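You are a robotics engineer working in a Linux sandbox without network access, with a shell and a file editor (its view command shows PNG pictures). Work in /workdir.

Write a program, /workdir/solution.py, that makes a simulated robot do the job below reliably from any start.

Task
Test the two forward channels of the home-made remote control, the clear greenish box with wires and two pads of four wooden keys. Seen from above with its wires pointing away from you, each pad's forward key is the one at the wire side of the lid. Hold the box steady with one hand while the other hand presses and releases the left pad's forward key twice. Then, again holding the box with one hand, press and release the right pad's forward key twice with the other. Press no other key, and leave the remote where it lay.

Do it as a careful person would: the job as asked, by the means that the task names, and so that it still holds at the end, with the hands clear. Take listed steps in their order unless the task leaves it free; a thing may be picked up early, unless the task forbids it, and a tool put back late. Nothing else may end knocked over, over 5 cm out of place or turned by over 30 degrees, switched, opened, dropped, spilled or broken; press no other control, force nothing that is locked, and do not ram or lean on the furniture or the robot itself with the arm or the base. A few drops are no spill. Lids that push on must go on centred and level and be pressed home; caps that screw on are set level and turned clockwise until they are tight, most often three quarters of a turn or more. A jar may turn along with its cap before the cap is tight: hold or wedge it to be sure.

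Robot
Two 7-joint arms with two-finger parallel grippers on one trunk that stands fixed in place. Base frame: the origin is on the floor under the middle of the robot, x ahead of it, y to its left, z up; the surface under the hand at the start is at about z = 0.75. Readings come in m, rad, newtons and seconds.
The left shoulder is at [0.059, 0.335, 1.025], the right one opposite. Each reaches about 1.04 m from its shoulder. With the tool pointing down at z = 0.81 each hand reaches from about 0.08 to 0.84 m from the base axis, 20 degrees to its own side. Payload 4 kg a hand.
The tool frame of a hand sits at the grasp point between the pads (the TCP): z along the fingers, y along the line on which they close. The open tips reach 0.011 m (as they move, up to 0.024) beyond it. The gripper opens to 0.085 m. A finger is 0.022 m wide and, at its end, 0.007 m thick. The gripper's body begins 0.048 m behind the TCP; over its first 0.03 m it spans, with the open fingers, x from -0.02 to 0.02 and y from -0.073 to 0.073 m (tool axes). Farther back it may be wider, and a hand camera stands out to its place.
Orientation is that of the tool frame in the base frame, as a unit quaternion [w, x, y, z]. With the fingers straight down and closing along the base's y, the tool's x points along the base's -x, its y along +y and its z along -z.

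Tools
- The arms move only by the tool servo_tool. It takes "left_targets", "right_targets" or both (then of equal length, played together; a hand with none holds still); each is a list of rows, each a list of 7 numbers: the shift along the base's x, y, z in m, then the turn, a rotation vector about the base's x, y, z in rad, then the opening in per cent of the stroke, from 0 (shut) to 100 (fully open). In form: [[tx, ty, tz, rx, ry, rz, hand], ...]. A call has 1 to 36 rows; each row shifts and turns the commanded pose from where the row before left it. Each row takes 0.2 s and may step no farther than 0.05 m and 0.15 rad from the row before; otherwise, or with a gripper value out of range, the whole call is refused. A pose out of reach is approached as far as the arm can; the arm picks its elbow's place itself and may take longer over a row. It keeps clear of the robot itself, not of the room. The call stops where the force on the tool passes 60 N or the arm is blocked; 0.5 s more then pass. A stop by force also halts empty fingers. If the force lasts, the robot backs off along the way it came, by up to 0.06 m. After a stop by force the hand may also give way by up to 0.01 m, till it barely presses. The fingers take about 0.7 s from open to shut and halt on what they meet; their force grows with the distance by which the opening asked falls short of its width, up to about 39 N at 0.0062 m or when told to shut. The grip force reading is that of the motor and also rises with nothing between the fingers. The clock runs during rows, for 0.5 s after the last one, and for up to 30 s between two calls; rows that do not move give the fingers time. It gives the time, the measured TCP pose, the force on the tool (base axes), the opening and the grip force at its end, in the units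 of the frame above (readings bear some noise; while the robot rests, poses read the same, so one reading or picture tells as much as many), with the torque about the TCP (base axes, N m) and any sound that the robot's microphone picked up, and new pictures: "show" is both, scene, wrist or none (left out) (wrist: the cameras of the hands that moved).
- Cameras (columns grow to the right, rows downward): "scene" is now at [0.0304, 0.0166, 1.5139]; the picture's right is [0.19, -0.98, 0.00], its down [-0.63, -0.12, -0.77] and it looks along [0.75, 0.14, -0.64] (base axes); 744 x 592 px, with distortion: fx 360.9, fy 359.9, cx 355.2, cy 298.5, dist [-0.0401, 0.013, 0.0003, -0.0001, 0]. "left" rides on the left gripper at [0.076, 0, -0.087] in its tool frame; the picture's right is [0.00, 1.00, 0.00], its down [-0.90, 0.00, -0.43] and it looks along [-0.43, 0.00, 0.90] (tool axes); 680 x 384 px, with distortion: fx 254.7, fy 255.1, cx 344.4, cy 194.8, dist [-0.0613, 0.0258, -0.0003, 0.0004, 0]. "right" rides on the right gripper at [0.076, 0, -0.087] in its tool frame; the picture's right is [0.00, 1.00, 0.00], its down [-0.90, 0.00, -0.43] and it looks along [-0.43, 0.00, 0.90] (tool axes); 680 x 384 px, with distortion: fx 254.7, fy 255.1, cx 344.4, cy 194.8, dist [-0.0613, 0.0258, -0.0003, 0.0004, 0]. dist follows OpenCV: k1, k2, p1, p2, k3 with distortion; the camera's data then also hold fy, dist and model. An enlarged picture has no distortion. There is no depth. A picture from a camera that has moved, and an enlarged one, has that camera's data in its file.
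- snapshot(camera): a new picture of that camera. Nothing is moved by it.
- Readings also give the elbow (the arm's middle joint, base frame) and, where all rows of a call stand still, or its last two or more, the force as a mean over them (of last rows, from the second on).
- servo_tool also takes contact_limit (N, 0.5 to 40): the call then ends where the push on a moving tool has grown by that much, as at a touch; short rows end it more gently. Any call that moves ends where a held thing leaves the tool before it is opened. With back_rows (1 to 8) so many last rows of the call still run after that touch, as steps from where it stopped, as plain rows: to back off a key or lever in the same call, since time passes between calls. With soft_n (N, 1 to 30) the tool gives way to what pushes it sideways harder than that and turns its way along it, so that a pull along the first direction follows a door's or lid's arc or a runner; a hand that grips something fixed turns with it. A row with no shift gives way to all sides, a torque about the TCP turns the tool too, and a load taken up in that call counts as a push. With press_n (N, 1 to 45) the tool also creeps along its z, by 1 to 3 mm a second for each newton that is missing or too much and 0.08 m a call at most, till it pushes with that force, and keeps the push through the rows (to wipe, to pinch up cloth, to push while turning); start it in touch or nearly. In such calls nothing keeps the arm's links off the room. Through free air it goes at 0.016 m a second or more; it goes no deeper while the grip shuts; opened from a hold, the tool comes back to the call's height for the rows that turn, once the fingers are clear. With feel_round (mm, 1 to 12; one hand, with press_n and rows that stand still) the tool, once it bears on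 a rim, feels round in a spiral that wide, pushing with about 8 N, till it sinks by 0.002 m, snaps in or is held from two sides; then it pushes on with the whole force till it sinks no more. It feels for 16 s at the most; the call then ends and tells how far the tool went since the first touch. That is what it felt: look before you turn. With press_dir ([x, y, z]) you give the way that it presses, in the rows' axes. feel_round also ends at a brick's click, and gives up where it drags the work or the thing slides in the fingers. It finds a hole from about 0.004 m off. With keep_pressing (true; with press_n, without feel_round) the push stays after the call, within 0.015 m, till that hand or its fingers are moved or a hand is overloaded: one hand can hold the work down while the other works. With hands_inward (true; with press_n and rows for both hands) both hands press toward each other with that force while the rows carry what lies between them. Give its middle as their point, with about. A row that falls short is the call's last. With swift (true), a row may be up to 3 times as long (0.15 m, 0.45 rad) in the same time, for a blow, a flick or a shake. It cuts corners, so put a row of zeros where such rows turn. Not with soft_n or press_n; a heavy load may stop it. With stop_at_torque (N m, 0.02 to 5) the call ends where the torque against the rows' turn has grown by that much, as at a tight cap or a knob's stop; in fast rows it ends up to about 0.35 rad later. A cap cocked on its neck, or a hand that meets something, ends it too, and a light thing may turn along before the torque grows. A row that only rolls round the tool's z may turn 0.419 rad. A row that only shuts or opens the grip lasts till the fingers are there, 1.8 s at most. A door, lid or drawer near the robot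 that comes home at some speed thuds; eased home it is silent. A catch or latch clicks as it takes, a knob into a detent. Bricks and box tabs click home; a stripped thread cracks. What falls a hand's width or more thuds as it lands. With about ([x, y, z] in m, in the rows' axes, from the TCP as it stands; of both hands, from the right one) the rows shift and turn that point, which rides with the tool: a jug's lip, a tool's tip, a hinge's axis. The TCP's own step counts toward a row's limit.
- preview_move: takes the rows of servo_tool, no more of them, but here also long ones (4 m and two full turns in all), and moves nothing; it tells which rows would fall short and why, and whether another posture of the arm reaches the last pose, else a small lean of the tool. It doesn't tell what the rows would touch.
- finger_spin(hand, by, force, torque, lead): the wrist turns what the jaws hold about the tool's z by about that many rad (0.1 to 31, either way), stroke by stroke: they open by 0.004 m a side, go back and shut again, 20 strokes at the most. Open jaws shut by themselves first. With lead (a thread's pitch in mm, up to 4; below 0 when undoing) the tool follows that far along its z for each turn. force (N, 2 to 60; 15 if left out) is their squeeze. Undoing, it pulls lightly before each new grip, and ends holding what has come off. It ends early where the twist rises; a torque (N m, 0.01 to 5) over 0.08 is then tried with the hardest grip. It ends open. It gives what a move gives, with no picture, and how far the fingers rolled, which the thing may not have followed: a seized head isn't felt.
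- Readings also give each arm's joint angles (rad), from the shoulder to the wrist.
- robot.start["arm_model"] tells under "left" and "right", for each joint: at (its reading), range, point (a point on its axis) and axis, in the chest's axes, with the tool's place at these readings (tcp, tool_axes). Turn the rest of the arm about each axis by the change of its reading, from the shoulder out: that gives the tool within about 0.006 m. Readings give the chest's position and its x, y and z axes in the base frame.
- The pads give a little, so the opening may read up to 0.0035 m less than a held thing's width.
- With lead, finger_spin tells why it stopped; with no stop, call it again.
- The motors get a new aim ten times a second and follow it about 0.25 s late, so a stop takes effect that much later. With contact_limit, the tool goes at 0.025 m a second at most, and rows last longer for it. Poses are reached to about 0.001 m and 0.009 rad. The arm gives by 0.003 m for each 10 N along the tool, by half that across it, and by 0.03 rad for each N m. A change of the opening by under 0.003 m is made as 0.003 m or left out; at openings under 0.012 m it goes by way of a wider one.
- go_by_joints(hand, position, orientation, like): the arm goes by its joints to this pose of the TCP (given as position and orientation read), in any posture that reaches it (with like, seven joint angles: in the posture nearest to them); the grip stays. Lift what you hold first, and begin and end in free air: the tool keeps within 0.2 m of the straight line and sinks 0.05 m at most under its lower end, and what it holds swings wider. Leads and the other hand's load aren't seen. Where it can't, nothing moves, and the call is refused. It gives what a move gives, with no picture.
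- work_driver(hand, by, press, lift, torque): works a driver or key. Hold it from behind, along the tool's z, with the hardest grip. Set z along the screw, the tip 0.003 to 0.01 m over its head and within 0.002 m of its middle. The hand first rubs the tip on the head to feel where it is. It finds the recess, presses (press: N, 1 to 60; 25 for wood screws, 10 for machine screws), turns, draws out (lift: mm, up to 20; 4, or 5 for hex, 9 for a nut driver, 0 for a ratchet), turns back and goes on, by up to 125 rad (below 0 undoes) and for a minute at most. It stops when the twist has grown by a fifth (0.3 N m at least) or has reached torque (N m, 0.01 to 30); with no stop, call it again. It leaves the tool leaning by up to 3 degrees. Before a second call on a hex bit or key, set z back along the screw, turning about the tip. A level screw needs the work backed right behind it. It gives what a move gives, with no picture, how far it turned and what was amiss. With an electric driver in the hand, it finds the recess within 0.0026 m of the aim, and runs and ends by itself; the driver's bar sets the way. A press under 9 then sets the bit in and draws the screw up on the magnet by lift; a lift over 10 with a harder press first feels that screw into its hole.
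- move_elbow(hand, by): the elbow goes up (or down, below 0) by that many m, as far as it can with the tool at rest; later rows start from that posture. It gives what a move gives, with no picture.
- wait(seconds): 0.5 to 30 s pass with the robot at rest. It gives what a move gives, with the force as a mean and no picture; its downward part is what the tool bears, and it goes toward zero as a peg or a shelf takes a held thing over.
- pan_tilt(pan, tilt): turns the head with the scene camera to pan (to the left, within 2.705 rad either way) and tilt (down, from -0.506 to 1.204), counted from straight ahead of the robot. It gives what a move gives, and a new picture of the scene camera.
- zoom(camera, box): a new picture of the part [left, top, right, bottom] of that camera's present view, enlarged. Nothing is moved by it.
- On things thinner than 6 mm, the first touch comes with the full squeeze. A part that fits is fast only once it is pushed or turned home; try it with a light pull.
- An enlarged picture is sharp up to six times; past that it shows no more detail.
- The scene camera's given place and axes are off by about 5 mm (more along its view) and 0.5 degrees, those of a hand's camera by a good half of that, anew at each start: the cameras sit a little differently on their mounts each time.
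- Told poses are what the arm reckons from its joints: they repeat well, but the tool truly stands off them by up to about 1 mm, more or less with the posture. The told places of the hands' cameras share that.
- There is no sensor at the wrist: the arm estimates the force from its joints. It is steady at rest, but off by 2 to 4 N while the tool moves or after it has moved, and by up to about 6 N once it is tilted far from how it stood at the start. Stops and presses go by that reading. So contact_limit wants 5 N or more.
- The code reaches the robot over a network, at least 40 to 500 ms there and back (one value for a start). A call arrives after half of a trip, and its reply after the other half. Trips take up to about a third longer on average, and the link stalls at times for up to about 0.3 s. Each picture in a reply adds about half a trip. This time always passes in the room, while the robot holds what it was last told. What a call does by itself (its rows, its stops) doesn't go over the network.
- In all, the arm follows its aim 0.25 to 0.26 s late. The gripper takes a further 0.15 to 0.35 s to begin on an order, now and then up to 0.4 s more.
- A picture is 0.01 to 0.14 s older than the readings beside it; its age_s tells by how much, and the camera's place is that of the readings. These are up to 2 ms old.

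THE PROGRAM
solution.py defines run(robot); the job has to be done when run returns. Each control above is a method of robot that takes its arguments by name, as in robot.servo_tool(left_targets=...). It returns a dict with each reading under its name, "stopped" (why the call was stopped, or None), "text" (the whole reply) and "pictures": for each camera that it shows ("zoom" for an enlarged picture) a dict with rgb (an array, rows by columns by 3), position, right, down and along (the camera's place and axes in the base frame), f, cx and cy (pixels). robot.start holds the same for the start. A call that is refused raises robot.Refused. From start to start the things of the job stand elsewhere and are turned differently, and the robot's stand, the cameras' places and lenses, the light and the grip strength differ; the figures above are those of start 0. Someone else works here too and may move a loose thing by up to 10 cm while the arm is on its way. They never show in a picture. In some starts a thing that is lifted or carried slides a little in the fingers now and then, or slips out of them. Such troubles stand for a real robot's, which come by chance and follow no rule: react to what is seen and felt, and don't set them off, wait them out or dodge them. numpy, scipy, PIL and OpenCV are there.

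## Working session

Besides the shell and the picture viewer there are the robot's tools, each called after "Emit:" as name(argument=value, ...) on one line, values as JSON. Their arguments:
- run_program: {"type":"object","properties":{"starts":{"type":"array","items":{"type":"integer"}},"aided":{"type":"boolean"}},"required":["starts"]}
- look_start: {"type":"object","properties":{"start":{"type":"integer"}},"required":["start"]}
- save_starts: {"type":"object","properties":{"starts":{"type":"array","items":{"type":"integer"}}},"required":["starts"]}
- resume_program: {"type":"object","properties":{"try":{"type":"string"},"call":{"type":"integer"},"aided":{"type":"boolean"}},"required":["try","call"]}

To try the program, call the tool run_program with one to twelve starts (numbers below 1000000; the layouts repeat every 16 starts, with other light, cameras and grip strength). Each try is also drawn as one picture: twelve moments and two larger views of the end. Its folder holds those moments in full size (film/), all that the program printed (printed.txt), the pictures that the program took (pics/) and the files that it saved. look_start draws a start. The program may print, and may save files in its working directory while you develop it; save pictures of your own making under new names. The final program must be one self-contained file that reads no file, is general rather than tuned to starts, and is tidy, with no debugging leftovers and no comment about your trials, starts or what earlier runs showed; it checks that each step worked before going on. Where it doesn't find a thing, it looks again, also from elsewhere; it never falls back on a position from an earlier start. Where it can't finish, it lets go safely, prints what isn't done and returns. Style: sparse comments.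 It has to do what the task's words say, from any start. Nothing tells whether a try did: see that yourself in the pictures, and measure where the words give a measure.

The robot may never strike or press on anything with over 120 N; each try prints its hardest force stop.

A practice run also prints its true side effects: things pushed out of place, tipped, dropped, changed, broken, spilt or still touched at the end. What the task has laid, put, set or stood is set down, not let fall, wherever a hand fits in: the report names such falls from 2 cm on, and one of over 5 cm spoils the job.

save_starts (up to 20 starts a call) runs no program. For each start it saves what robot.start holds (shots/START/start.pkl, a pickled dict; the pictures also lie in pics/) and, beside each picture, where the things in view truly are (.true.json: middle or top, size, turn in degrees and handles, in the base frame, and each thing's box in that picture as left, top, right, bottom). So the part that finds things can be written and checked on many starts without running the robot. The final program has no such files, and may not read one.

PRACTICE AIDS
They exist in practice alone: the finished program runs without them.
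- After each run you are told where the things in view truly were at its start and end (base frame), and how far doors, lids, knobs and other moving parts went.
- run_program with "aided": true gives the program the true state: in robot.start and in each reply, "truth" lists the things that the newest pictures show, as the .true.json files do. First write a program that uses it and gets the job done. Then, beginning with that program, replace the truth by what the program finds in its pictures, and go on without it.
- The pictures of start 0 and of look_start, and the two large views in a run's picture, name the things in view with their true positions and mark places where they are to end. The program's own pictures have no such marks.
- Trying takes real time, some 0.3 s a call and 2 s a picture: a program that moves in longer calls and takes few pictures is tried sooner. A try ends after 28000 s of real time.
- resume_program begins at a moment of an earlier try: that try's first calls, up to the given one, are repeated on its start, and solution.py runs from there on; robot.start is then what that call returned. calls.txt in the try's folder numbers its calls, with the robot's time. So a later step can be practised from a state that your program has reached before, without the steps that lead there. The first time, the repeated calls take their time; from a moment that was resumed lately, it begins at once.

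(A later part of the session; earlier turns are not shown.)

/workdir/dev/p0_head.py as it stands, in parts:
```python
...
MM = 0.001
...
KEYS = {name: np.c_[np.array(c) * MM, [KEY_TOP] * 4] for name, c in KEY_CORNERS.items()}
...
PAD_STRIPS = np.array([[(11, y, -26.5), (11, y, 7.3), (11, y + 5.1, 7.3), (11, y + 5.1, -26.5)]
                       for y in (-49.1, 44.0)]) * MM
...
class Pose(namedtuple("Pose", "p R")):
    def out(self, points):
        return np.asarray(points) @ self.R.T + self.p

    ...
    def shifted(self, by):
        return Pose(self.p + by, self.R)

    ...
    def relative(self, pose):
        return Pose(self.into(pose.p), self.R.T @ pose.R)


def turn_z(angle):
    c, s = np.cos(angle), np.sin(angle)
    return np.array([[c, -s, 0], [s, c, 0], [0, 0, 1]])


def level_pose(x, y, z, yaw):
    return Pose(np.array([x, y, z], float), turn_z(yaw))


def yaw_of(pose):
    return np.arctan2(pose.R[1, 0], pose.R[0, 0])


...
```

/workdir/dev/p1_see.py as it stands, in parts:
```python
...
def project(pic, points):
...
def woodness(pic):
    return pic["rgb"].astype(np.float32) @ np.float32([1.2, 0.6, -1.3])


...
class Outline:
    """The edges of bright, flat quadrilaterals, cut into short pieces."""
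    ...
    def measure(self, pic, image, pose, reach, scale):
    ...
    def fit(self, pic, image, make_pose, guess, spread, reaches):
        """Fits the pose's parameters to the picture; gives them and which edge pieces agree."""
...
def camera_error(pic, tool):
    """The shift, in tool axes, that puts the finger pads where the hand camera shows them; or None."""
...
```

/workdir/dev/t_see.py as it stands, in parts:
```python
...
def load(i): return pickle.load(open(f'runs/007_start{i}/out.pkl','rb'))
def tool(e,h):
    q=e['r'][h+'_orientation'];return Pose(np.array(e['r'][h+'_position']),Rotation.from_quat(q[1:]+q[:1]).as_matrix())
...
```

```bash
cd /workdir; cat dev/t_see.py; cat dev/base2.py; cat dev/base.py; cat solution.py; cat /tmp/pl.py
```

```text
import pickle,time,sys,glob
exec(open('dev/p0_head.py').read()+open('dev/p1_see.py').read())
def load(i): return pickle.load(open(f'runs/007_start{i}/out.pkl','rb'))
def tool(e,h):
    q=e['r'][h+'_orientation'];return Pose(np.array(e['r'][h+'_position']),Rotation.from_quat(q[1:]+q[:1]).as_matrix())
np.set_printoptions(suppress=True,precision=2,linewidth=200)
if __name__=='__main__':
  for i in range(16,24):
    o=load(i);cal={}
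    for e in o:
        if e['tag'].startswith('fingers'):
            h=e['tag'][8:];t=time.time();s=camera_error(e['pic'],tool(e,h));cal[h]=s
            print(h[0],None if s is None else s*1000,end=' ')
    print()
    for e in o:
        if 'truth' not in e or e['tag'].startswith('raw'): continue
        T=e['truth']['remote control'];tb=level_pose(*T['centre'][:2],.75,np.radians(T['yaw']))
        pic=dict(e['pic']);t=time.time()
        if e['tag'][:3]=='box':
            h=e['tag'][4:];pic['position']=pic['position']-tool(e,h).R@cal[h]
            b=find_remote(pic,tb.p+[.03,-.04,0],0.12,0.01)
        else: b=find_remote(pic,np.array([.8,0,.75]),0.35,0.001)
        if b is None: print('  ',e['tag'],None,end=' ');continue
        r=tb.relative(b);sc=refine_remote(pic,woodness(pic),b,0.01)[1]
        print('  ',e['tag'][:5],np.round(r.p*1000,1),round(np.degrees(yaw_of(r)),1),round(sc,2),round(cell_side(pic,b),2),end=' ')
    print(round(time.time()-t,2))
import numpy as np, pickle, time
from scipy.spatial.transform import Rotation as Rot
def Rq(q): return Rot.from_quat([q[1],q[2],q[3],q[0]]).as_matrix()
def qR(R):
    q=Rot.from_matrix(R).as_quat();return [float(q[3]),float(q[0]),float(q[1]),float(q[2])]
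def frame(z,xh):
    z=np.array(z,float);z/=np.linalg.norm(z);x=np.array(xh,float);x-=z*(x@z);x/=np.linalg.norm(x)
    return np.c_[x,np.cross(z,x),z]
def proj(pic,P):
    d=np.atleast_2d(P)-pic['position'];z=d@pic['along'];x=d@pic['right']/z;y=d@pic['down']/z
    if pic.get('dist') is not None:
        k1,k2,p1,p2,k3=pic['dist'];r=x*x+y*y;s=1+k1*r+k2*r*r+k3*r**3
        x,y=x*s+2*p1*x*y+p2*(r+2*x*x),y*s+p1*(r+2*y*y)+2*p2*x*y
    return np.c_[pic['cx']+pic['f']*x,pic['cy']+pic.get('fy',pic['f'])*y]
class Bot:
    def __init__(s,robot): s.robot=robot;s.r=robot.start;s.out=[]
    def pose(s,h): return np.array(s.r[h+'_position']),Rq(s.r[h+'_orientation'])
    def rows(s,h,p,R,g):
        p0,R0=s.pose(h)
        d=np.array(p)-p0;w=Rot.from_matrix(R@R0.T).as_rotvec()
        n=int(max(np.linalg.norm(d)/0.04,np.linalg.norm(w)/0.12))+1
        return [[*map(float,d/n),*map(float,w/n),g]]*n
    def notes(s,r):
        return [l for l in r['text'].split('\n') if not l.startswith(('left_','right_','chest','head','t:'))]
    def move(s,h,p,R,g,**k):
        s.r=s.robot.servo_tool(**{h+'_targets':s.rows(h,p,R,g)},**k)
        print(h,np.round(p,4),'->',s.r[h+'_position'],s.r[h+'_joint angles'],s.r['stopped'],s.notes(s.r));return s.r
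    def jump(s,h,p,R,**k):
        try: s.r=s.robot.go_by_joints(hand=h,position=[float(a) for a in p],orientation=qR(R),**k)
        except s.robot.Refused as e: print('REFUSED',e);return
        print('jump',h,np.round(p,4),'->',s.r[h+'_position'],s.r[h+'_joint angles'],s.r['stopped'],s.notes(s.r));return s.r
    def keep(s,tag,pic):
        s.out.append(dict(tag=tag,pic=pic,r={k:v for k,v in s.r.items() if k!='pictures'}))
    def zoom(s,cam,ref,P,half,tag):
        c=proj(ref,P)[0];H,W=ref['rgb'].shape[:2]
        z=s.robot.zoom(camera=cam,box=[int(c[0]-half*W/H),int(c[1]-half),int(c[0]+half*W/H),int(c[1]+half)])
        s.keep(tag,z['pictures']['zoom'])
    def save(s): pickle.dump(s.out,open('out.pkl','wb'))
def lean(az,el,roll=0):
    az,el=np.radians([az,el]);b=np.array([np.cos(az)*np.cos(el),np.sin(az)*np.cos(el),np.sin(el)])
    return frame(-b,[-np.cos(az),-np.sin(az),0])@Rot.from_euler('z',roll,degrees=True).as_matrix()
class Bot2(Bot):
    def __init__(s,robot):
        Bot.__init__(s,robot);s.aim={}
    def pose(s,h): return s.aim.get(h) or Bot.pose(s,h)
    def move(s,h,p,R,g,**k):
        r=Bot.move(s,h,p,R,g,**k)
        s.aim[h]=(np.array(p),R)
        if r['stopped'] or 'out of reach' in r['text']: s.aim.pop(h)
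        print('    F',r['left_wrist_force'],r['right_wrist_force'],r[h+'_opening'],r[h+'_finger_force'],r['t'])
        return r
TIP=np.array([[x,y,0.024] for x in(-.011,.011) for y in (-.007,.007)])
import numpy as np, pickle, time
from scipy.spatial.transform import Rotation as Rot
def Rq(q): return Rot.from_quat([q[1],q[2],q[3],q[0]]).as_matrix()
def qR(R):
    q=Rot.from_matrix(R).as_quat();return [float(q[3]),float(q[0]),float(q[1]),float(q[2])]
def frame(z,xh):
    z=np.array(z,float);z/=np.linalg.norm(z);x=np.array(xh,float);x-=z*(x@z);x/=np.linalg.norm(x)
    return np.c_[x,np.cross(z,x),z]
def proj(pic,P):
    d=np.atleast_2d(P)-pic['position'];z=d@pic['along'];x=d@pic['right']/z;y=d@pic['down']/z
    if pic.get('dist') is not None:
        k1,k2,p1,p2,k3=pic['dist'];r=x*x+y*y;s=1+k1*r+k2*r*r+k3*r**3
        x,y=x*s+2*p1*x*y+p2*(r+2*x*x),y*s+p1*(r+2*y*y)+2*p2*x*y
    return np.c_[pic['cx']+pic['f']*x,pic['cy']+pic.get('fy',pic['f'])*y]
class Bot:
    def __init__(s,robot): s.robot=robot;s.r=robot.start;s.out=[]
    def pose(s,h): return np.array(s.r[h+'_position']),Rq(s.r[h+'_orientation'])
    def rows(s,h,p,R,g):
        p0,R0=s.pose(h)
        d=np.array(p)-p0;w=Rot.from_matrix(R@R0.T).as_rotvec()
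        n=int(max(np.linalg.norm(d)/0.04,np.linalg.norm(w)/0.12))+1
        return [[*map(float,d/n),*map(float,w/n),g]]*n
    def notes(s,r):
        return [l for l in r['text'].split('\n') if not l.startswith(('left_','right_','chest','head','t:'))]
    def move(s,h,p,R,g,**k):
        s.r=s.robot.servo_tool(**{h+'_targets':s.rows(h,p,R,g)},**k)
        print(h,np.round(p,4),'->',s.r[h+'_position'],s.r[h+'_joint angles'],s.r['stopped'],s.notes(s.r));return s.r
    def jump(s,h,p,R,**k):
        try: s.r=s.robot.go_by_joints(hand=h,position=[float(a) for a in p],orientation=qR(R),**k)
        except s.robot.Refused as e: print('REFUSED',e);return
        print('jump',h,np.round(p,4),'->',s.r[h+'_position'],s.r[h+'_joint angles'],s.r['stopped'],s.notes(s.r));return s.r
    def keep(s,tag,pic):
        s.out.append(dict(tag=tag,pic=pic,r={k:v for k,v in s.r.items() if k!='pictures'}))
    def zoom(s,cam,ref,P,half,tag):
        c=proj(ref,P)[0];H,W=ref['rgb'].shape[:2]
        z=s.robot.zoom(camera=cam,box=[int(c[0]-half*W/H),int(c[1]-half),int(c[0]+half*W/H),int(c[1]+half)])
        s.keep(tag,z['pictures']['zoom'])
    def save(s): pickle.dump(s.out,open('out.pkl','wb'))
import numpy as np, pickle, time
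from scipy.spatial.transform import Rotation as Rot
def Rq(q): return Rot.from_quat([q[1],q[2],q[3],q[0]]).as_matrix()
def qR(R):
    q=Rot.from_matrix(R).as_quat();return [float(q[3]),float(q[0]),float(q[1]),float(q[2])]
def frame(z,xh):
    z=np.array(z,float);z/=np.linalg.norm(z);x=np.array(xh,float);x-=z*(x@z);x/=np.linalg.norm(x)
    return np.c_[x,np.cross(z,x),z]
def proj(pic,P):
    d=np.atleast_2d(P)-pic['position'];z=d@pic['along'];x=d@pic['right']/z;y=d@pic['down']/z
    if pic.get('dist') is not None:
        k1,k2,p1,p2,k3=pic['dist'];r=x*x+y*y;s=1+k1*r+k2*r*r+k3*r**3
        x,y=x*s+2*p1*x*y+p2*(r+2*x*x),y*s+p1*(r+2*y*y)+2*p2*x*y
    return np.c_[pic['cx']+pic['f']*x,pic['cy']+pic.get('fy',pic['f'])*y]
class Bot:
    def __init__(s,robot): s.robot=robot;s.r=robot.start;s.out=[]
    def pose(s,h): return np.array(s.r[h+'_position']),Rq(s.r[h+'_orientation'])
    def rows(s,h,p,R,g):
        p0,R0=s.pose(h)
        d=np.array(p)-p0;w=Rot.from_matrix(R@R0.T).as_rotvec()
        n=int(max(np.linalg.norm(d)/0.04,np.linalg.norm(w)/0.12))+1
        return [[*map(float,d/n),*map(float,w/n),g]]*n
    def notes(s,r):
        return [l for l in r['text'].split('\n') if not l.startswith(('left_','right_','chest','head','t:'))]
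    def move(s,h,p,R,g,**k):
        s.r=s.robot.servo_tool(**{h+'_targets':s.rows(h,p,R,g)},**k)
        print(h,np.round(p,4),'->',s.r[h+'_position'],s.r[h+'_joint angles'],s.r['stopped'],s.notes(s.r));return s.r
    def jump(s,h,p,R,**k):
        try: s.r=s.robot.go_by_joints(hand=h,position=[float(a) for a in p],orientation=qR(R),**k)
        except s.robot.Refused as e: print('REFUSED',e);return
        print('jump',h,np.round(p,4),'->',s.r[h+'_position'],s.r[h+'_joint angles'],s.r['stopped'],s.notes(s.r));return s.r
    def keep(s,tag,pic):
        s.out.append(dict(tag=tag,pic=pic,r={k:v for k,v in s.r.items() if k!='pictures'}))
    def zoom(s,cam,ref,P,half,tag):
        c=proj(ref,P)[0];H,W=ref['rgb'].shape[:2]
        z=s.robot.zoom(camera=cam,box=[int(c[0]-half*W/H),int(c[1]-half),int(c[0]+half*W/H),int(c[1]+half)])
        s.keep(tag,z['pictures']['zoom'])
    def save(s): pickle.dump(s.out,open('out.pkl','wb'))
def lean(az,el,roll=0):
    az,el=np.radians([az,el]);b=np.array([np.cos(az)*np.cos(el),np.sin(az)*np.cos(el),np.sin(el)])
    return frame(-b,[-np.cos(az),-np.sin(az),0])@Rot.from_euler('z',roll,degrees=True).as_matrix()
class Bot2(Bot):
    def __init__(s,robot):
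        Bot.__init__(s,robot);s.aim={}
    def pose(s,h): return s.aim.get(h) or Bot.pose(s,h)
    def move(s,h,p,R,g,**k):
        r=Bot.move(s,h,p,R,g,**k)
        s.aim[h]=(np.array(p),R)
        if r['stopped'] or 'out of reach' in r['text']: s.aim.pop(h)
        print('    F',r['left_wrist_force'],r['right_wrist_force'],r[h+'_opening'],r[h+'_finger_force'],r['t'])
        return r
TIP=np.array([[x,y,0.024] for x in(-.011,.011) for y in (-.007,.007)])
def run(robot):
    b=Bot2(robot)
    tr={t['name']:t for t in robot.start['truth']}
    def truth(r):
        for t in r['truth']: tr[t['name']]=t
        return dict(tr)
    like=[0,0.4,0,1.9,0,0.5,0]
    b.jump('left',[0.58,0.36,0.98],lean(180,65),like=like)
    b.jump('right',[0.58,-0.36,0.98],lean(180,65),like=like)
    b.r=r=robot.pan_tilt(pan=0,tilt=0.75);ref=r['pictures']['scene'];b.keep('scene',ref);b.out[-1]['truth']=truth(r)
    c=np.array(tr['remote control']['centre'])
    b.zoom('scene',ref,[0.8,0,0.76],95,'wide');b.out[-1]['truth']=truth(r)
    b.zoom('scene',ref,c,45,'near');b.out[-1]['truth']=truth(r)
    for h in('left','right'):
        z=robot.zoom(camera=h,box=[180,170,510,356]);b.keep('fingers_'+h,z['pictures']['zoom'])
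    rng=np.random.default_rng(int(c[0]*1e4))
    for h,sy in(('left',1),('right',-1)):
        az=np.degrees(np.arctan2(sy*.335-c[1],0.059-c[0]))
        for D,el,roll in((0.22,45,0),(0.16,rng.uniform(35,55),rng.uniform(-60,60))):
            c=np.array(tr['remote control']['centre'])
            R=lean(az,el,roll);p=c+[0,0,.015]-R@(np.array([.076,0,-.087])+D*np.array([-.43,0,.9]))
            p[2]=max(p[2],0.835)
            r=b.move(h,p,R,100,show='wrist');b.keep('raw_'+h,r['pictures'][h]);b.out[-1]['truth']=truth(r)
            c=np.array(tr['remote control']['centre'])
            b.zoom(h,r['pictures'][h],c+[0,0,.015],19/D,'box_'+h);b.out[-1]['truth']=truth(r)
        z=robot.zoom(camera=h,box=[180,170,510,356]);b.keep('fingers_'+h,z['pictures']['zoom'])
        b.move(h,[0.58,sy*0.36,0.98],lean(180,65),100)
    b.save()
import sys;sys.path.insert(0,'dev')
from base import *
from scipy import ndimage
def seg(Y,Z,a,b):
    a=np.array(a,float);d=np.array(b)-a
    t=np.clip(((Y-a[0])*d[0]+(Z-a[1])*d[1])/(d@d),0,1)
    return np.hypot(Y-a[0]-t*d[0],Z-a[1]-t*d[1])
def solid(X,Y,Z,gap):
    Y=abs(Y);A=abs(X);y=gap/2;z=np.sqrt(57.2**2-(y-5.5)**2)-57
    box=lambda x0,x1,y0,y1,z0,z1:(X>=x0)&(X<=x1)&(Y>=y0)&(Y<=y1)&(Z>=z0)&(Z<=z1)
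    k=(y+24,z-26);d=(54+8*y/42.5,-62-24*y/42.5)
    m=box(-11,11,y,y+7.5,z-14,z+24)|box(-8,8,y,y+13.5,z-20,z+18)
    m|=(A<=14)&((seg(Y,Z,(y+7,z-20),k)<=8)|(seg(Y,Z,k,d)<=7.5)|(seg(Y,Z,d,(30,-84))<=8))
    m|=(A<=18)&(seg(Y,Z,(13,-77),(y+7.5,z-20))<=7)
    m|=(A<=19)&(seg(Y,Z,(0,-85),(17,-85))<=26)|box(-16,16,0,26,-80,-48)
    m|=(np.hypot(X,Y)<=38)&(Z<=-100)|(np.hypot(X,Y)<=48)&(Z<=-250)
    m|=box(-55,-30,0,22,-119,-81)|box(30,73,0,47,-164,-137)
    a=(X-80)*.9+(Z+99)*.43;b=-(X-80)*.43+(Z+99)*.9
    m|=(abs(a)<=13)&(abs(b)<=13)&(Y<=13)|(a<0)&(a>-55)&(abs(b+2)<=6)&(Y<=7)
    return m
class Shape:
    lo=np.array([-100,-120,-330.]);h=2.5
    def __init__(s,gap):
        X,Y,Z=np.meshgrid(*[np.arange(a,b,s.h,dtype='f4') for a,b in zip(s.lo,(140,121,70))],indexing='ij',sparse=True)
        m=solid(X,Y,Z,gap)
        s.D=ndimage.distance_transform_edt(~m).astype('f4')*s.h
        I=np.argwhere(m&~ndimage.binary_erosion(m));P=I*s.h+s.lo
        cell=np.where(P[:,2:]>-40,4,np.where(P[:,2:]>-130,7,14))
        _,u=np.unique(np.c_[np.floor(P/cell),cell],axis=0,return_index=True)
        s.P=(P[u]/1000).astype('f4')
    def dist(s,P):
        I=np.clip(np.rint((P*1000-s.lo)/s.h).astype(int),0,np.array(s.D.shape)-1)
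        return s.D[I[...,0],I[...,1],I[...,2]]/1000
def lean(az,el,roll=0):
    az,el=np.radians([az,el]);b=np.array([np.cos(az)*np.cos(el),np.sin(az)*np.cos(el),np.sin(el)])
    return frame(-b,[-np.cos(az),-np.sin(az),0])@Rot.from_euler('z',roll,degrees=True).as_matrix()
t=time.time();G=Shape(74);C=Shape(0);print(time.time()-t,len(G.P),len(C.P))
SH={'left':np.array([0.059,0.335,1.025]),'right':np.array([0.059,-0.335,1.025])}
L=[(0.747,-0.103,99),(0.738,-0.174,165),(0.805,-0.005,3),(0.758,-0.026,-121),(0.711,-0.048,26),(0.789,0.164,136),(0.722,-0.104,22),(0.835,0.096,-110),(0.821,0.105,-109),(0.817,0.026,174),(0.802,-0.008,-65),(0.834,-0.106,-112),(0.779,-0.067,32),(0.712,-0.067,-133),(0.851,-0.03,66),(0.768,0.171,136)]
TIP=np.array([[x,y,0.024] for x in(-.011,.011) for y in (-.007,.007)])
for i,(x,y,yaw) in enumerate(L):
    B=Rot.from_euler('z',yaw,degrees=True).as_matrix();c=np.array([x,y,.75])
    res={}
    for h,o in (('left','right'),('right','left')):
        holds=[]
        for s in (1,-1):
            for el in (25,30,35,45,55,65,80):
                for u0 in (32,38):
                    R=lean(yaw+(0 if s>0 else 180),el);p=c+B@[s*u0/1000,0,.004]-R@[-.011,0,.015]
                    W=p-R[:,2]*.3095
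                    if np.linalg.norm(W-SH[h])<.72 and (W[1]-y)*np.sign(SH[h][1])>-0.12: holds.append((s,el,u0,p,R,W))
        for kn,k in (('L',(-.032,.021,.026)),('R',(.0345,.022,.026))):
            K=c+B@k;best=(-1,)
            for az in range(75,290,15):
                for el in (30,40,50,60,70):
                    for roll in (0,-30,30,-60,60):
                        R=lean(az,el,roll);T=TIP@R.T;low=T[T[:,2]<T[:,2].min()+1e-4].mean(0);p=K-low;W=p-R[:,2]*.3095
                        if np.linalg.norm(W-SH[o])>.72 or (W[1]-y)*np.sign(SH[o][1])<-0.05: continue
                        P=C.P@R.T+p
                        if P[C.P[:,2]<-0.0,2].min()<K[2]+.006: continue
                        for s,e,u0,ph,Rh,Wh in holds:
                            if np.linalg.norm(W-Wh)<.15 or (W[1]-Wh[1])*np.sign(SH[o][1])<0.05: continue
                            d=G.dist((P-ph)@Rh).min()
                            sc=min(d,.025)-abs(roll)*1e-5
                            if sc>best[0]: best=(sc,round(d*1000),'hold',s,e,u0,'press',az,el,roll)
            print(i,yaw,'holder',h,kn,best[1:])
print(time.time()-t)
```

```bash
cd /workdir; sed -i "s/h=e\['tag'\]\[8:\];t=time.time();s=camera_error(e\['pic'\],tool(e,h));cal\[h\]=s/h=e['tag'][8:];t=time.time();s=camera_error(e['pic'],tool(e,h));cal[h]=cal.get(h) if s is None else s/" dev/t_see.py; python3 dev/t_see.py; ls runs/007_start16 runs/007_start16/pics; cat dev/mont.py
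```

```text
l [ 7.02  0.32 -6.49] r [ 3.44 -0.13 -0.7 ] l [ 7.36 -0.62 -6.41] r [ 3.49  1.91 -0.67] 
   scene [9.6 6.9 0. ] 0.6 0.95 0.27    wide [ 9.3 10.8  3.1] 0.3 1.0 0.48    near [ 9.5 12.5  4.6] 0.3 0.95 0.5    box_l [-0.1  0.8  1.2] 0.5 0.94 0.42    box_l [0.3 0.4 1.1] 0.5 0.91 0.37    box_r [ 2.5 -0.7  1.1] 0.2 0.94 0.43    box_r [ 1.3 -0.3  0.6] 0.3 0.97 0.48 0.75
l [-4.34  1.37  5.64] r [-1.31  1.27  1.21] l None r [-0.96  1.55  0.53] 
   scene [-5.1 -9.8  0.1] 1.0 0.95 0.33    wide [ 7.6 -8.3 11.4] 0.5 0.97 0.47    near [ 5.2 -8.   8.9] 0.6 0.98 0.48    box_l [ 1.  -0.5  2.5] 0.4 0.98 0.39    box_l [1.6 0.  2.1] 0.2 0.89 0.29    box_r [ 1.5 -0.5  1.3] 0.0 1.0 0.37    box_r [ 1.3 -0.5  1.1] 0.0 0.97 0.31 0.74
l [ 1.01 -0.65  0.29] r [ 2.8 -1.4  3.9] l [ 0.63 -1.55  0.47] r [ 2.89 -0.54  4.91] 
   scene [28.3  4.2  0.4] 1.3 0.95 0.36    wide [ 0.3  4.8 24.9] 0.5 0.98 0.44    near [ 2.7  4.5 22.5] 0.6 0.97 0.44    box_l [-0.4 -0.6  1.1] 0.6 0.98 0.46    box_l [-0.1 -0.7  1.1] 0.7 0.98 0.45    box_r [-0.1  0.1  1.8] 0.7 1.0 0.37    box_r [ 0.3 -0.4  2. ] 0.7 0.97 0.48 0.74
l [-1.37  0.47 -1.34] r [-2.6   0.83  4.62] l [-1.42  0.21 -1.35] r [-2.16  1.78  4.43] 
   scene [ 6.1 -4.8  0.2] -0.2 0.86 0.29    wide [ 7.6 -4.9 -0. ] -0.0 1.0 0.34    near [ 7.6 -4.  -1.2] 0.0 0.88 0.38    box_l [0.3 0.7 1.3] -0.6 0.95 0.47    box_l [0.6 0.4 1. ] -0.6 0.94 0.48    box_r [-1.3 -1.3  1.1] -0.1 0.98 0.48    box_r [-0.1 -0.3  1.1] -0.2 0.94 0.47 0.75
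l [ 0.85  0.78 -5.43] r [3.63 2.17 2.65] l [ 0.98  0.86 -5.45] r [3.13 1.84 2.62] 
   scene [ 8.3 -4.9  0.1] 0.3 0.92 0.32    wide [ 6.3 -4.9  0.5] 0.3 1.0 0.4    near [ 6.2 -5.3 -0. ] 0.2 0.98 0.44    box_l [0.1 0.5 1.2] 0.6 0.95 0.44    box_l [0.  0.7 1. ] 0.6 0.92 0.48    box_r [ 0.6 -0.4  2.1] 0.7 0.98 0.34    box_r [0.6 0.1 2.1] 0.7 0.94 0.4 0.72
l [ 1.59 -2.03  1.94] r [ 0.13 -2.29 -1.97] l [ 1.42 -1.78  1.6 ] r [ 0.41 -2.45 -2.75] 
   scene [ 7.9 -4.5  0. ] 0.4 0.98 0.28    wide [ 7.7 -3.1 -0.3] 0.5 1.0 0.32    near [ 7.7 -2.8 -0.4] 0.5 0.98 0.32    box_l [ 0.8 -0.8  1.3] 0.7 1.0 0.32    box_l [ 1.1 -0.6  1.3] 0.7 0.91 0.3    box_r [-0.3 -1.8  2. ] 0.7 0.97 0.39    box_r [-0.1 -1.2  1.8] 0.7 0.97 0.47 0.69
l [-1.97 -2.35  4.91] r [ 1.72  0.01 -6.32] l [-1.76 -1.95  4.23] r [ 1.9   0.34 -6.45] 
   scene [0.3 1.8 0.1] 0.6 0.97 0.31    wide [-1.7  1.8  0.7] 0.9 0.97 0.43    near [-1.8  1.5  0.4] 0.8 1.0 0.46    box_l [0.1 1.1 0.3] 0.8 0.95 0.44    box_l [0.5 0.7 1.2] 0.8 0.97 0.48    box_r [0.2 0.9 1.3] 0.6 0.98 0.39    box_r [-0.3  0.4  0.3] 0.6 0.98 0.48 0.69
l [-0.92  1.4  -0.7 ] r [ 5.86  2.46 -5.8 ] l [-0.15  1.02 -0.71] r [ 6.12  2.4  -6.27] 
   scene [-0.4  7.9  0.2] -0.5 0.94 0.27    wide [1.  6.5 0.6] -0.6 1.0 0.38    near [1.4 6.4 0.7] -0.6 0.92 0.38    box_l [ 0.1 -0.4  0.7] 0.2 0.91 0.43    box_l [0.6 0.2 1.6] 0.1 0.95 0.33    box_r [ 0.5 -0.   1.7] -0.4 0.97 0.54    box_r [ 0.3 -0.3  2.2] -0.4 0.97 0.55 0.73
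runs/007_start16:
calls.txt
film
film.png
out.pkl
pics
printed.txt
solution.py

runs/007_start16/pics:
000_left.json
000_left.png
000_right.json
000_right.png
000_scene.json
000_scene.png
005_scene.json
005_scene.png
006_zoom.json
006_zoom.png
007_zoom.json
007_zoom.png
008_zoom.json
008_zoom.png
009_zoom.json
009_zoom.png
010_left.json
010_left.png
012_zoom.json
012_zoom.png
013_left.json
013_left.png
014_zoom.json
014_zoom.png
015_zoom.json
015_zoom.png
018_right.json
018_right.png
019_zoom.json
019_zoom.png
020_right.json
020_right.png
022_zoom.json
022_zoom.png
023_zoom.json
023_zoom.png
import sys,cv2,numpy as np
out,cols=sys.argv[1],int(sys.argv[2]);ims=[cv2.imread(f) for f in sys.argv[3:]]
H=max(i.shape[0] for i in ims);W=max(i.shape[1] for i in ims)
rows=-(-len(ims)//cols);M=np.zeros((rows*H,cols*W,3),'u1')
for k,(im,f) in enumerate(zip(ims,sys.argv[3:])):
    cv2.putText(im,f.split('runs/')[-1],(5,15),0,.45,(0,255,255))
    M[k//cols*H:k//cols*H+im.shape[0],k%cols*W:k%cols*W+im.shape[1]]=im
if M.shape[1]>1600: M=cv2.resize(M,None,fx=1600/M.shape[1],fy=1600/M.shape[1],interpolation=cv2.INTER_AREA)
cv2.imwrite(out,M)
```

View /workdir/start0/pics/000_scene.png

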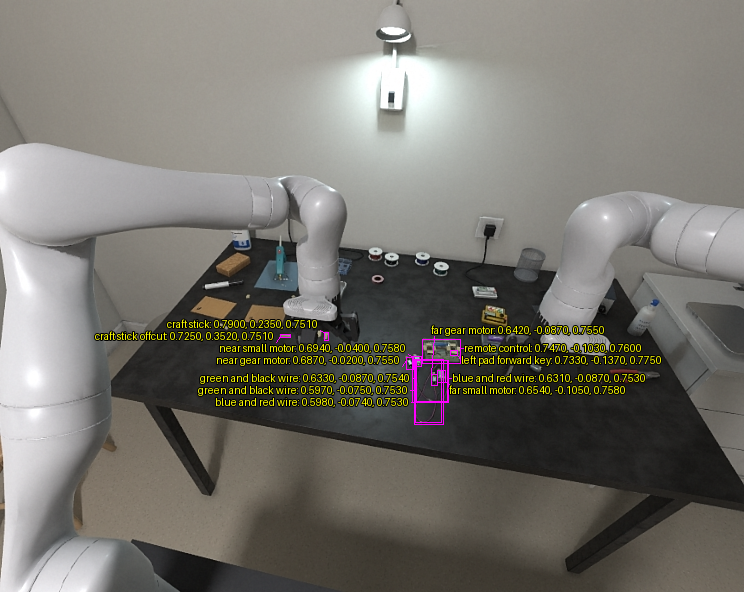

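```bash
cd /workdir; cat > /tmp/v1.py <<'E'
import sys;sys.path.insert(0,'dev')
from t_see import *
ims=[]
for i in (16,17,19,23):
    o=load(i)
    es=[e for e in o if e['tag']=='fingers_left']
    s=camera_error(es[0]['pic'],tool(es[0],'left'))
    for e in es:
        im=np.ascontiguousarray(e['pic']['rgb'][...,::-1]);T=tool(e,'left');T=T.shifted(T.R@s)
        for q in PAD_STRIPS:
            for p in project(e['pic'],T.out(q)): cv2.circle(im,tuple(np.int32(p)),2,(0,0,255),-1)
        ims.append(im)
print(ims[0].shape)
cv2.imwrite('/tmp/m.png',np.vstack([np.hstack(ims[k:k+2]) for k in range(0,8,2)]))
E
python3 /tmp/v1.py
```

```text
(385, 680, 3)
```

View /tmp/m.png

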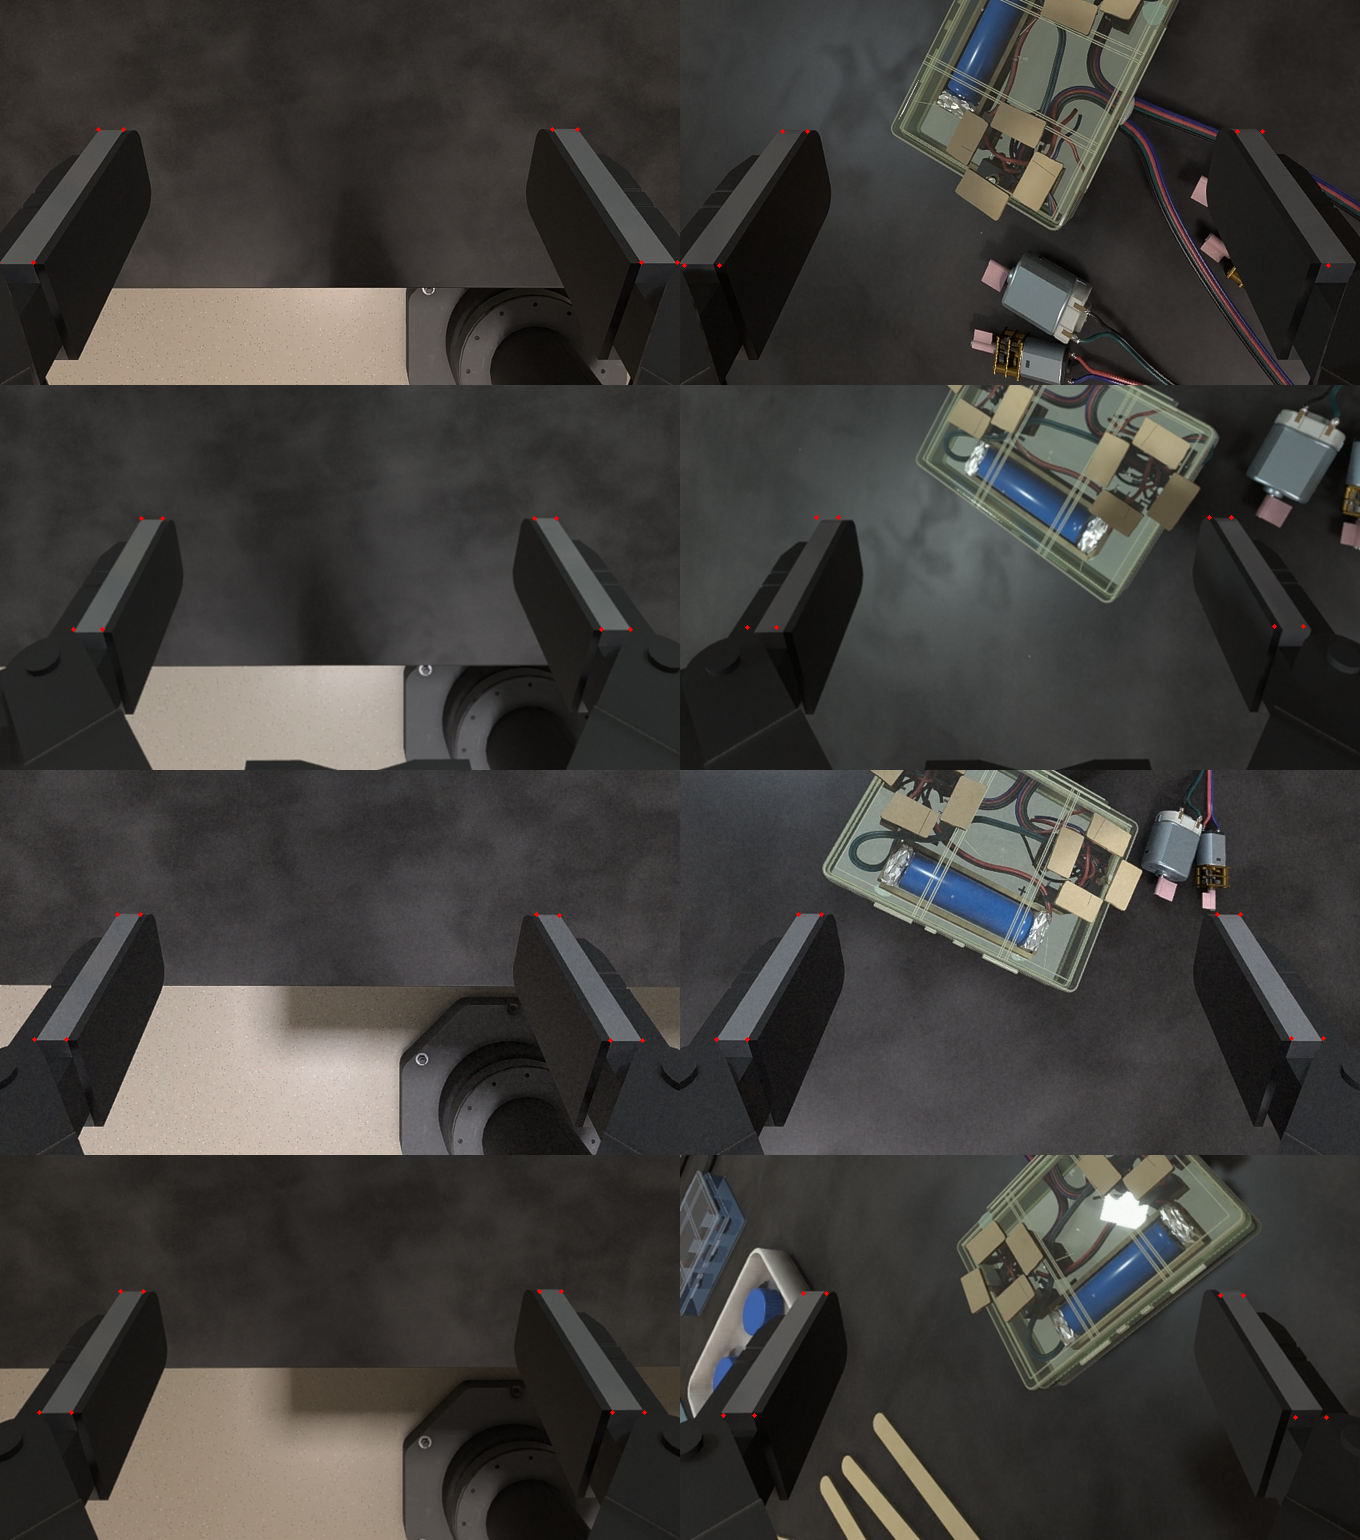

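```bash
cd /workdir; cat > /tmp/ba.py <<'E'
import sys;sys.path.insert(0,'dev')
from t_see import *
data=[]
for i in range(16,24):
    o=load(i);cal={}
    for e in o:
        if e['tag'].startswith('fingers') and e['tag'][8:] not in cal:
            h=e['tag'][8:];cal[h]=camera_error(e['pic'],tool(e,h))
        if e['tag'][:3]=='box':
            T=e['truth']['remote control'];tb=level_pose(*T['centre'][:2],.75,np.radians(T['yaw']))
            pic=dict(e['pic']);h=e['tag'][4:];pic['position']=pic['position']-tool(e,h).R@cal[h]
            data.append((pic,woodness(pic),tb,h))
Q=np.array(list(KEYS.values()))
for it in range(4):
    O=Outline(Q,2*MM);ms=[];errs=[]
    for pic,im,tb,h in data:
        v,ag=O.fit(pic,im,lambda v:level_pose(*v),[*tb.p,yaw_of(tb)],np.array([.02,.02,.01,.3]),np.array([4,2.5,1.5,.9,.9])*MM)
        b=level_pose(*v);sc=pic['f']/np.linalg.norm(b.p-pic['position'])
        ms.append((pic,b,*O.measure(pic,im,b,.9*MM,sc),sc));r=tb.relative(b);errs.append([*r.p*1000,np.degrees(yaw_of(r)),ag.mean(),*(b.p-tb.p)[:2]*1000])
    errs=np.array(errs);print(errs.mean(0),errs.std(0))
    def res(x):
        q=Q.copy();q[...,:2]+=x.reshape(8,4,2)*MM;O2=Outline(q,2*MM);out=[]
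        for pic,b,found,normal,flank,seen,sc in ms:
            out.append(np.sum((project(pic,b.out(O2.middles))-found)*normal,1)/np.hypot(.5,flank)*seen)
        return np.r_[np.concatenate(out),x*.3]
    x=least_squares(res,np.zeros(64),loss='cauchy').x
    Q[...,:2]+=x.reshape(8,4,2)*MM;print('move',abs(x).max())
    m=errs.mean(0)
    Q=Q@turn_z(np.radians(m[3])).T;Q[...,:2]+=m[:2]*MM
    Q[...,:2]*=1+m[2]/170
for n,q in zip(KEYS,Q): print(n,[tuple(map(float,np.round(c[:2]*1000,1))) for c in q],np.round(q.mean(0)*1000,1))
E
python3 /tmp/ba.py
```

```text
[ 0.4  -0.06  1.56  0.35  0.96 -0.02  0.27] [0.64 0.61 0.58 0.42 0.03 0.75 0.56]
move 0.846713914671439
[-0.   -0.14 -0.08  0.    0.98  0.51  0.23] [0.64 0.84 0.62 0.42 0.02 0.74 0.53]
move 0.2044106607575952
[0.   0.01 0.01 0.   0.97 0.46 0.23] [0.63 0.82 0.62 0.42 0.03 0.74 0.5 ]
move 0.04370746538797663
[ 0.   -0.    0.01 -0.    0.97  0.47  0.22] [0.63 0.82 0.62 0.42 0.03 0.74 0.5 ]
move 0.04286081386498019
left forward [(-41.2, 25.0), (-23.7, 23.9), (-22.8, 13.5), (-40.3, 13.7)] [-32.  19.  26.]
left outer [(-50.8, 15.3), (-40.5, 13.1), (-42.6, -2.1), (-53.0, -0.6)] [-46.7   6.4  26. ]
left inner [(-23.9, 13.1), (-13.7, 14.3), (-13.3, -3.5), (-23.5, -4.7)] [-18.6   4.8  26. ]
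left reverse [(-40.3, -2.7), (-23.9, -2.8), (-23.9, -12.5), (-41.0, -13.2)] [-32.3  -7.8  26. ]
right forward [(26.7, 25.6), (43.5, 24.8), (43.3, 15.2), (26.8, 15.6)] [35.1 20.3 26. ]
right inner [(16.9, 14.7), (26.6, 15.4), (27.3, -1.9), (18.3, -2.1)] [22.3  6.5 26. ]
right outer [(43.5, 14.6), (52.9, 14.6), (52.0, -2.8), (42.8, -2.1)] [47.8  6.1 26. ]
right reverse [(26.4, -2.4), (42.5, -2.8), (41.8, -12.1), (25.9, -12.0)] [34.2 -7.3 26. ]
```

```bash
cd /workdir; sed -i 's/^    Q\[...,:2\]\*=1+m\[2\]\/170//' /tmp/ba.py; python3 /tmp/ba.py | tail -10; python3 - <<'E'
import pickle,numpy as np
for i in range(16):
    s=pickle.load(open(f'shots/{i}/start.pkl','rb'))
    print(i,s['chest position'],s['left_position'],s['right_position'],s['left_opening'],round(s['pictures']['left']['f']),round(s['pictures']['right']['f']),round(s['pictures']['scene']['f']),s['pictures']['left']['rgb'].shape,s['pictures']['scene']['rgb'].shape)
print(s.keys());print(s['arm_model']['left'])
E
cat runs/007_start16/calls.txt | head -30
```

```text
[ 0.   -0.    1.6   0.    0.98 -0.04  0.22] [0.64 0.6  0.59 0.42 0.03 0.72 0.45]
move 0.04298270735896231
left forward [(-40.8, 24.9), (-23.4, 23.8), (-22.7, 13.5), (-39.9, 13.7)] [-31.7  19.   26. ]
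left outer [(-50.4, 15.3), (-40.2, 13.1), (-42.2, -2.0), (-52.6, -0.5)] [-46.3   6.5  26. ]
left inner [(-23.7, 13.2), (-13.6, 14.3), (-13.2, -3.4), (-23.3, -4.6)] [-18.4   4.9  26. ]
left reverse [(-39.9, -2.6), (-23.7, -2.6), (-23.7, -12.2), (-40.7, -13.0)] [-32.   -7.6  26. ]
right forward [(26.4, 25.5), (43.1, 24.8), (43.0, 15.1), (26.5, 15.6)] [34.8 20.3 26. ]
right inner [(16.8, 14.6), (26.4, 15.4), (27.1, -1.8), (18.1, -2.0)] [22.1  6.6 26. ]
right outer [(43.2, 14.6), (52.5, 14.6), (51.6, -2.7), (42.4, -2.0)] [47.4  6.1 26. ]
right reverse [(26.1, -2.2), (42.2, -2.6), (41.4, -11.9), (25.7, -11.8)] [33.9 -7.1 26. ]
0 [-0.0001, 0.0002, 1.0249] [0.5159, 0.1705, 0.972] [0.4908, -0.2333, 1.003] 0.0851 255 255 361 (384, 680, 3) (592, 744, 3)
1 [-0.0001, 0.0002, 1.0249] [0.5346, 0.0963, 1.0091] [0.5078, -0.3678, 0.9871] 0.0853 255 255 365 (384, 680, 3) (592, 744, 3)
2 [-0.0, -0.0, 1.0247] [0.5153, 0.1737, 0.9674] [0.4979, -0.2188, 1.0268] 0.0851 255 255 353 (384, 680, 3) (592, 744, 3)
3 [0.0, 0.0, 1.0247] [0.4927, 0.2314, 0.9789] [0.4838, -0.2482, 1.0493] 0.0852 255 255 316 (384, 680, 3) (592, 744, 3)
4 [0.0001, -0.0002, 1.0247] [0.4913, 0.2322, 1.0469] [0.4926, -0.2307, 1.0045] 0.0852 255 255 317 (384, 680, 3) (592, 744, 3)
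5 [0.0002, 0.0, 1.025] [0.5435, 0.3125, 0.9862] [0.5365, -0.0868, 0.9954] 0.0851 255 255 392 (384, 680, 3) (592, 744, 3)
6 [-0.0, -0.0001, 1.0247] [0.5317, 0.113, 0.9955] [0.4758, -0.2629, 1.0429] 0.0853 255 255 390 (384, 680, 3) (592, 744, 3)
7 [0.0001, 0.0001, 1.0248] [0.4811, 0.2531, 1.0516] [0.5331, -0.105, 0.946] 0.0851 255 255 385 (384, 680, 3) (592, 744, 3)
8 [-0.0001, 0.0, 1.0248] [0.459, 0.2908, 1.0431] [0.5074, -0.1955, 1.0353] 0.0852 255 255 373 (384, 680, 3) (592, 744, 3)
9 [-0.0001, 0.0, 1.0248] [0.5889, 0.333, 0.9541] [0.5608, -0.2807, 0.9687] 0.0851 255 255 366 (384, 680, 3) (592, 744, 3)
10 [-0.0001, 0.0, 1.0249] [0.5788, 0.2408, 0.9566] [0.4373, -0.1432, 1.0534] 0.0853 255 255 306 (384, 680, 3) (592, 744, 3)
11 [-0.0001, 0.0001, 1.0246] [0.4466, 0.1075, 1.0552] [0.4623, -0.286, 1.0265] 0.0852 255 255 355 (384, 680, 3) (592, 744, 3)
12 [-0.0, -0.0002, 1.0248] [0.4444, 0.1156, 1.0548] [0.5582, -0.3448, 0.9536] 0.0852 255 255 393 (384, 680, 3) (592, 744, 3)
13 [0.0001, -0.0001, 1.0249] [0.513, 0.1791, 0.9909] [0.4778, -0.26, 1.0356] 0.0852 255 255 385 (384, 680, 3) (592, 744, 3)
14 [-0.0, -0.0001, 1.0247] [0.5161, 0.1704, 0.9641] [0.4887, -0.2364, 1.0279] 0.0853 255 255 321 (384, 680, 3) (592, 744, 3)
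15 [0.0001, 0.0001, 1.0248] [0.4859, 0.3967, 0.995] [0.3754, -0.0348, 1.0211] 0.0852 255 255 317 (384, 680, 3) (592, 744, 3)
dict_keys(['stopped', 'text', 't', 'left_position', 'left_orientation', 'left_wrist_force', 'left_moment', 'left_opening', 'left_finger_force', 'left_joint angles', 'left_elbow', 'right_position', 'right_orientation', 'right_wrist_force', 'right_moment', 'right_opening', 'right_finger_force', 'right_joint angles', 'right_elbow', 'chest position', 'chest axes', 'head pan, tilt', 'pictures', 'arm_model'])
{'at': [0.33912, 0.38101, 0.70284, 1.6352, -0.25883, 1.21981, -2.72411], 'range': [[-3.05433, 3.05433], [-2.19911, 2.19911], [-3.05433, 3.05433], [0.03491, 2.53073], [-3.05433, 3.05433], [-2.04204, 2.04204], [-3.05433, 3.05433]], 'point': [[0.06, 0.33, -0.1284], [0.0618, 0.3351, 0.0], [0.1377, 0.3151, 0.1953], [0.2134, 0.2832, 0.3891], [0.3944, 0.3567, 0.316], [0.4854, 0.3969, 0.2797], [0.4856, 0.3968, 0.1123]], 'axis': [[0.0, 0.0, -1.0], [0.3327, 0.943, 0.0], [0.3506, -0.1237, 0.9283], [-0.3119, 0.9192, 0.2403], [0.8586, 0.381, -0.343], [-0.4057, 0.914, -0.0001], [0.0008, 0.0002, -1.0]], 'slides': [False, False, False, False, False, False, False], 'tcp': [0.4857, 0.3968, -0.0298], 'tool_axes': [[-1.0, -0.0002, -0.0008], [-0.0002, 1.0, 0.0002], [0.0008, 0.0002, -1.0]]}
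1 7.8 s go_by_joints
2 15.2 s go_by_joints
3 16.7 s pan_tilt
4 17.2 s zoom
5 17.7 s zoom
6 18.2 s zoom
7 18.6 s zoom
8 22.8 s servo_tool
9 23.2 s zoom
10 25.8 s servo_tool
11 26.2 s zoom
12 26.7 s zoom
13 31.0 s servo_tool
14 33.7 s servo_tool
15 34.3 s zoom
16 36.3 s servo_tool
17 36.8 s zoom
18 37.3 s zoom
19 39.8 s servo_tool
```

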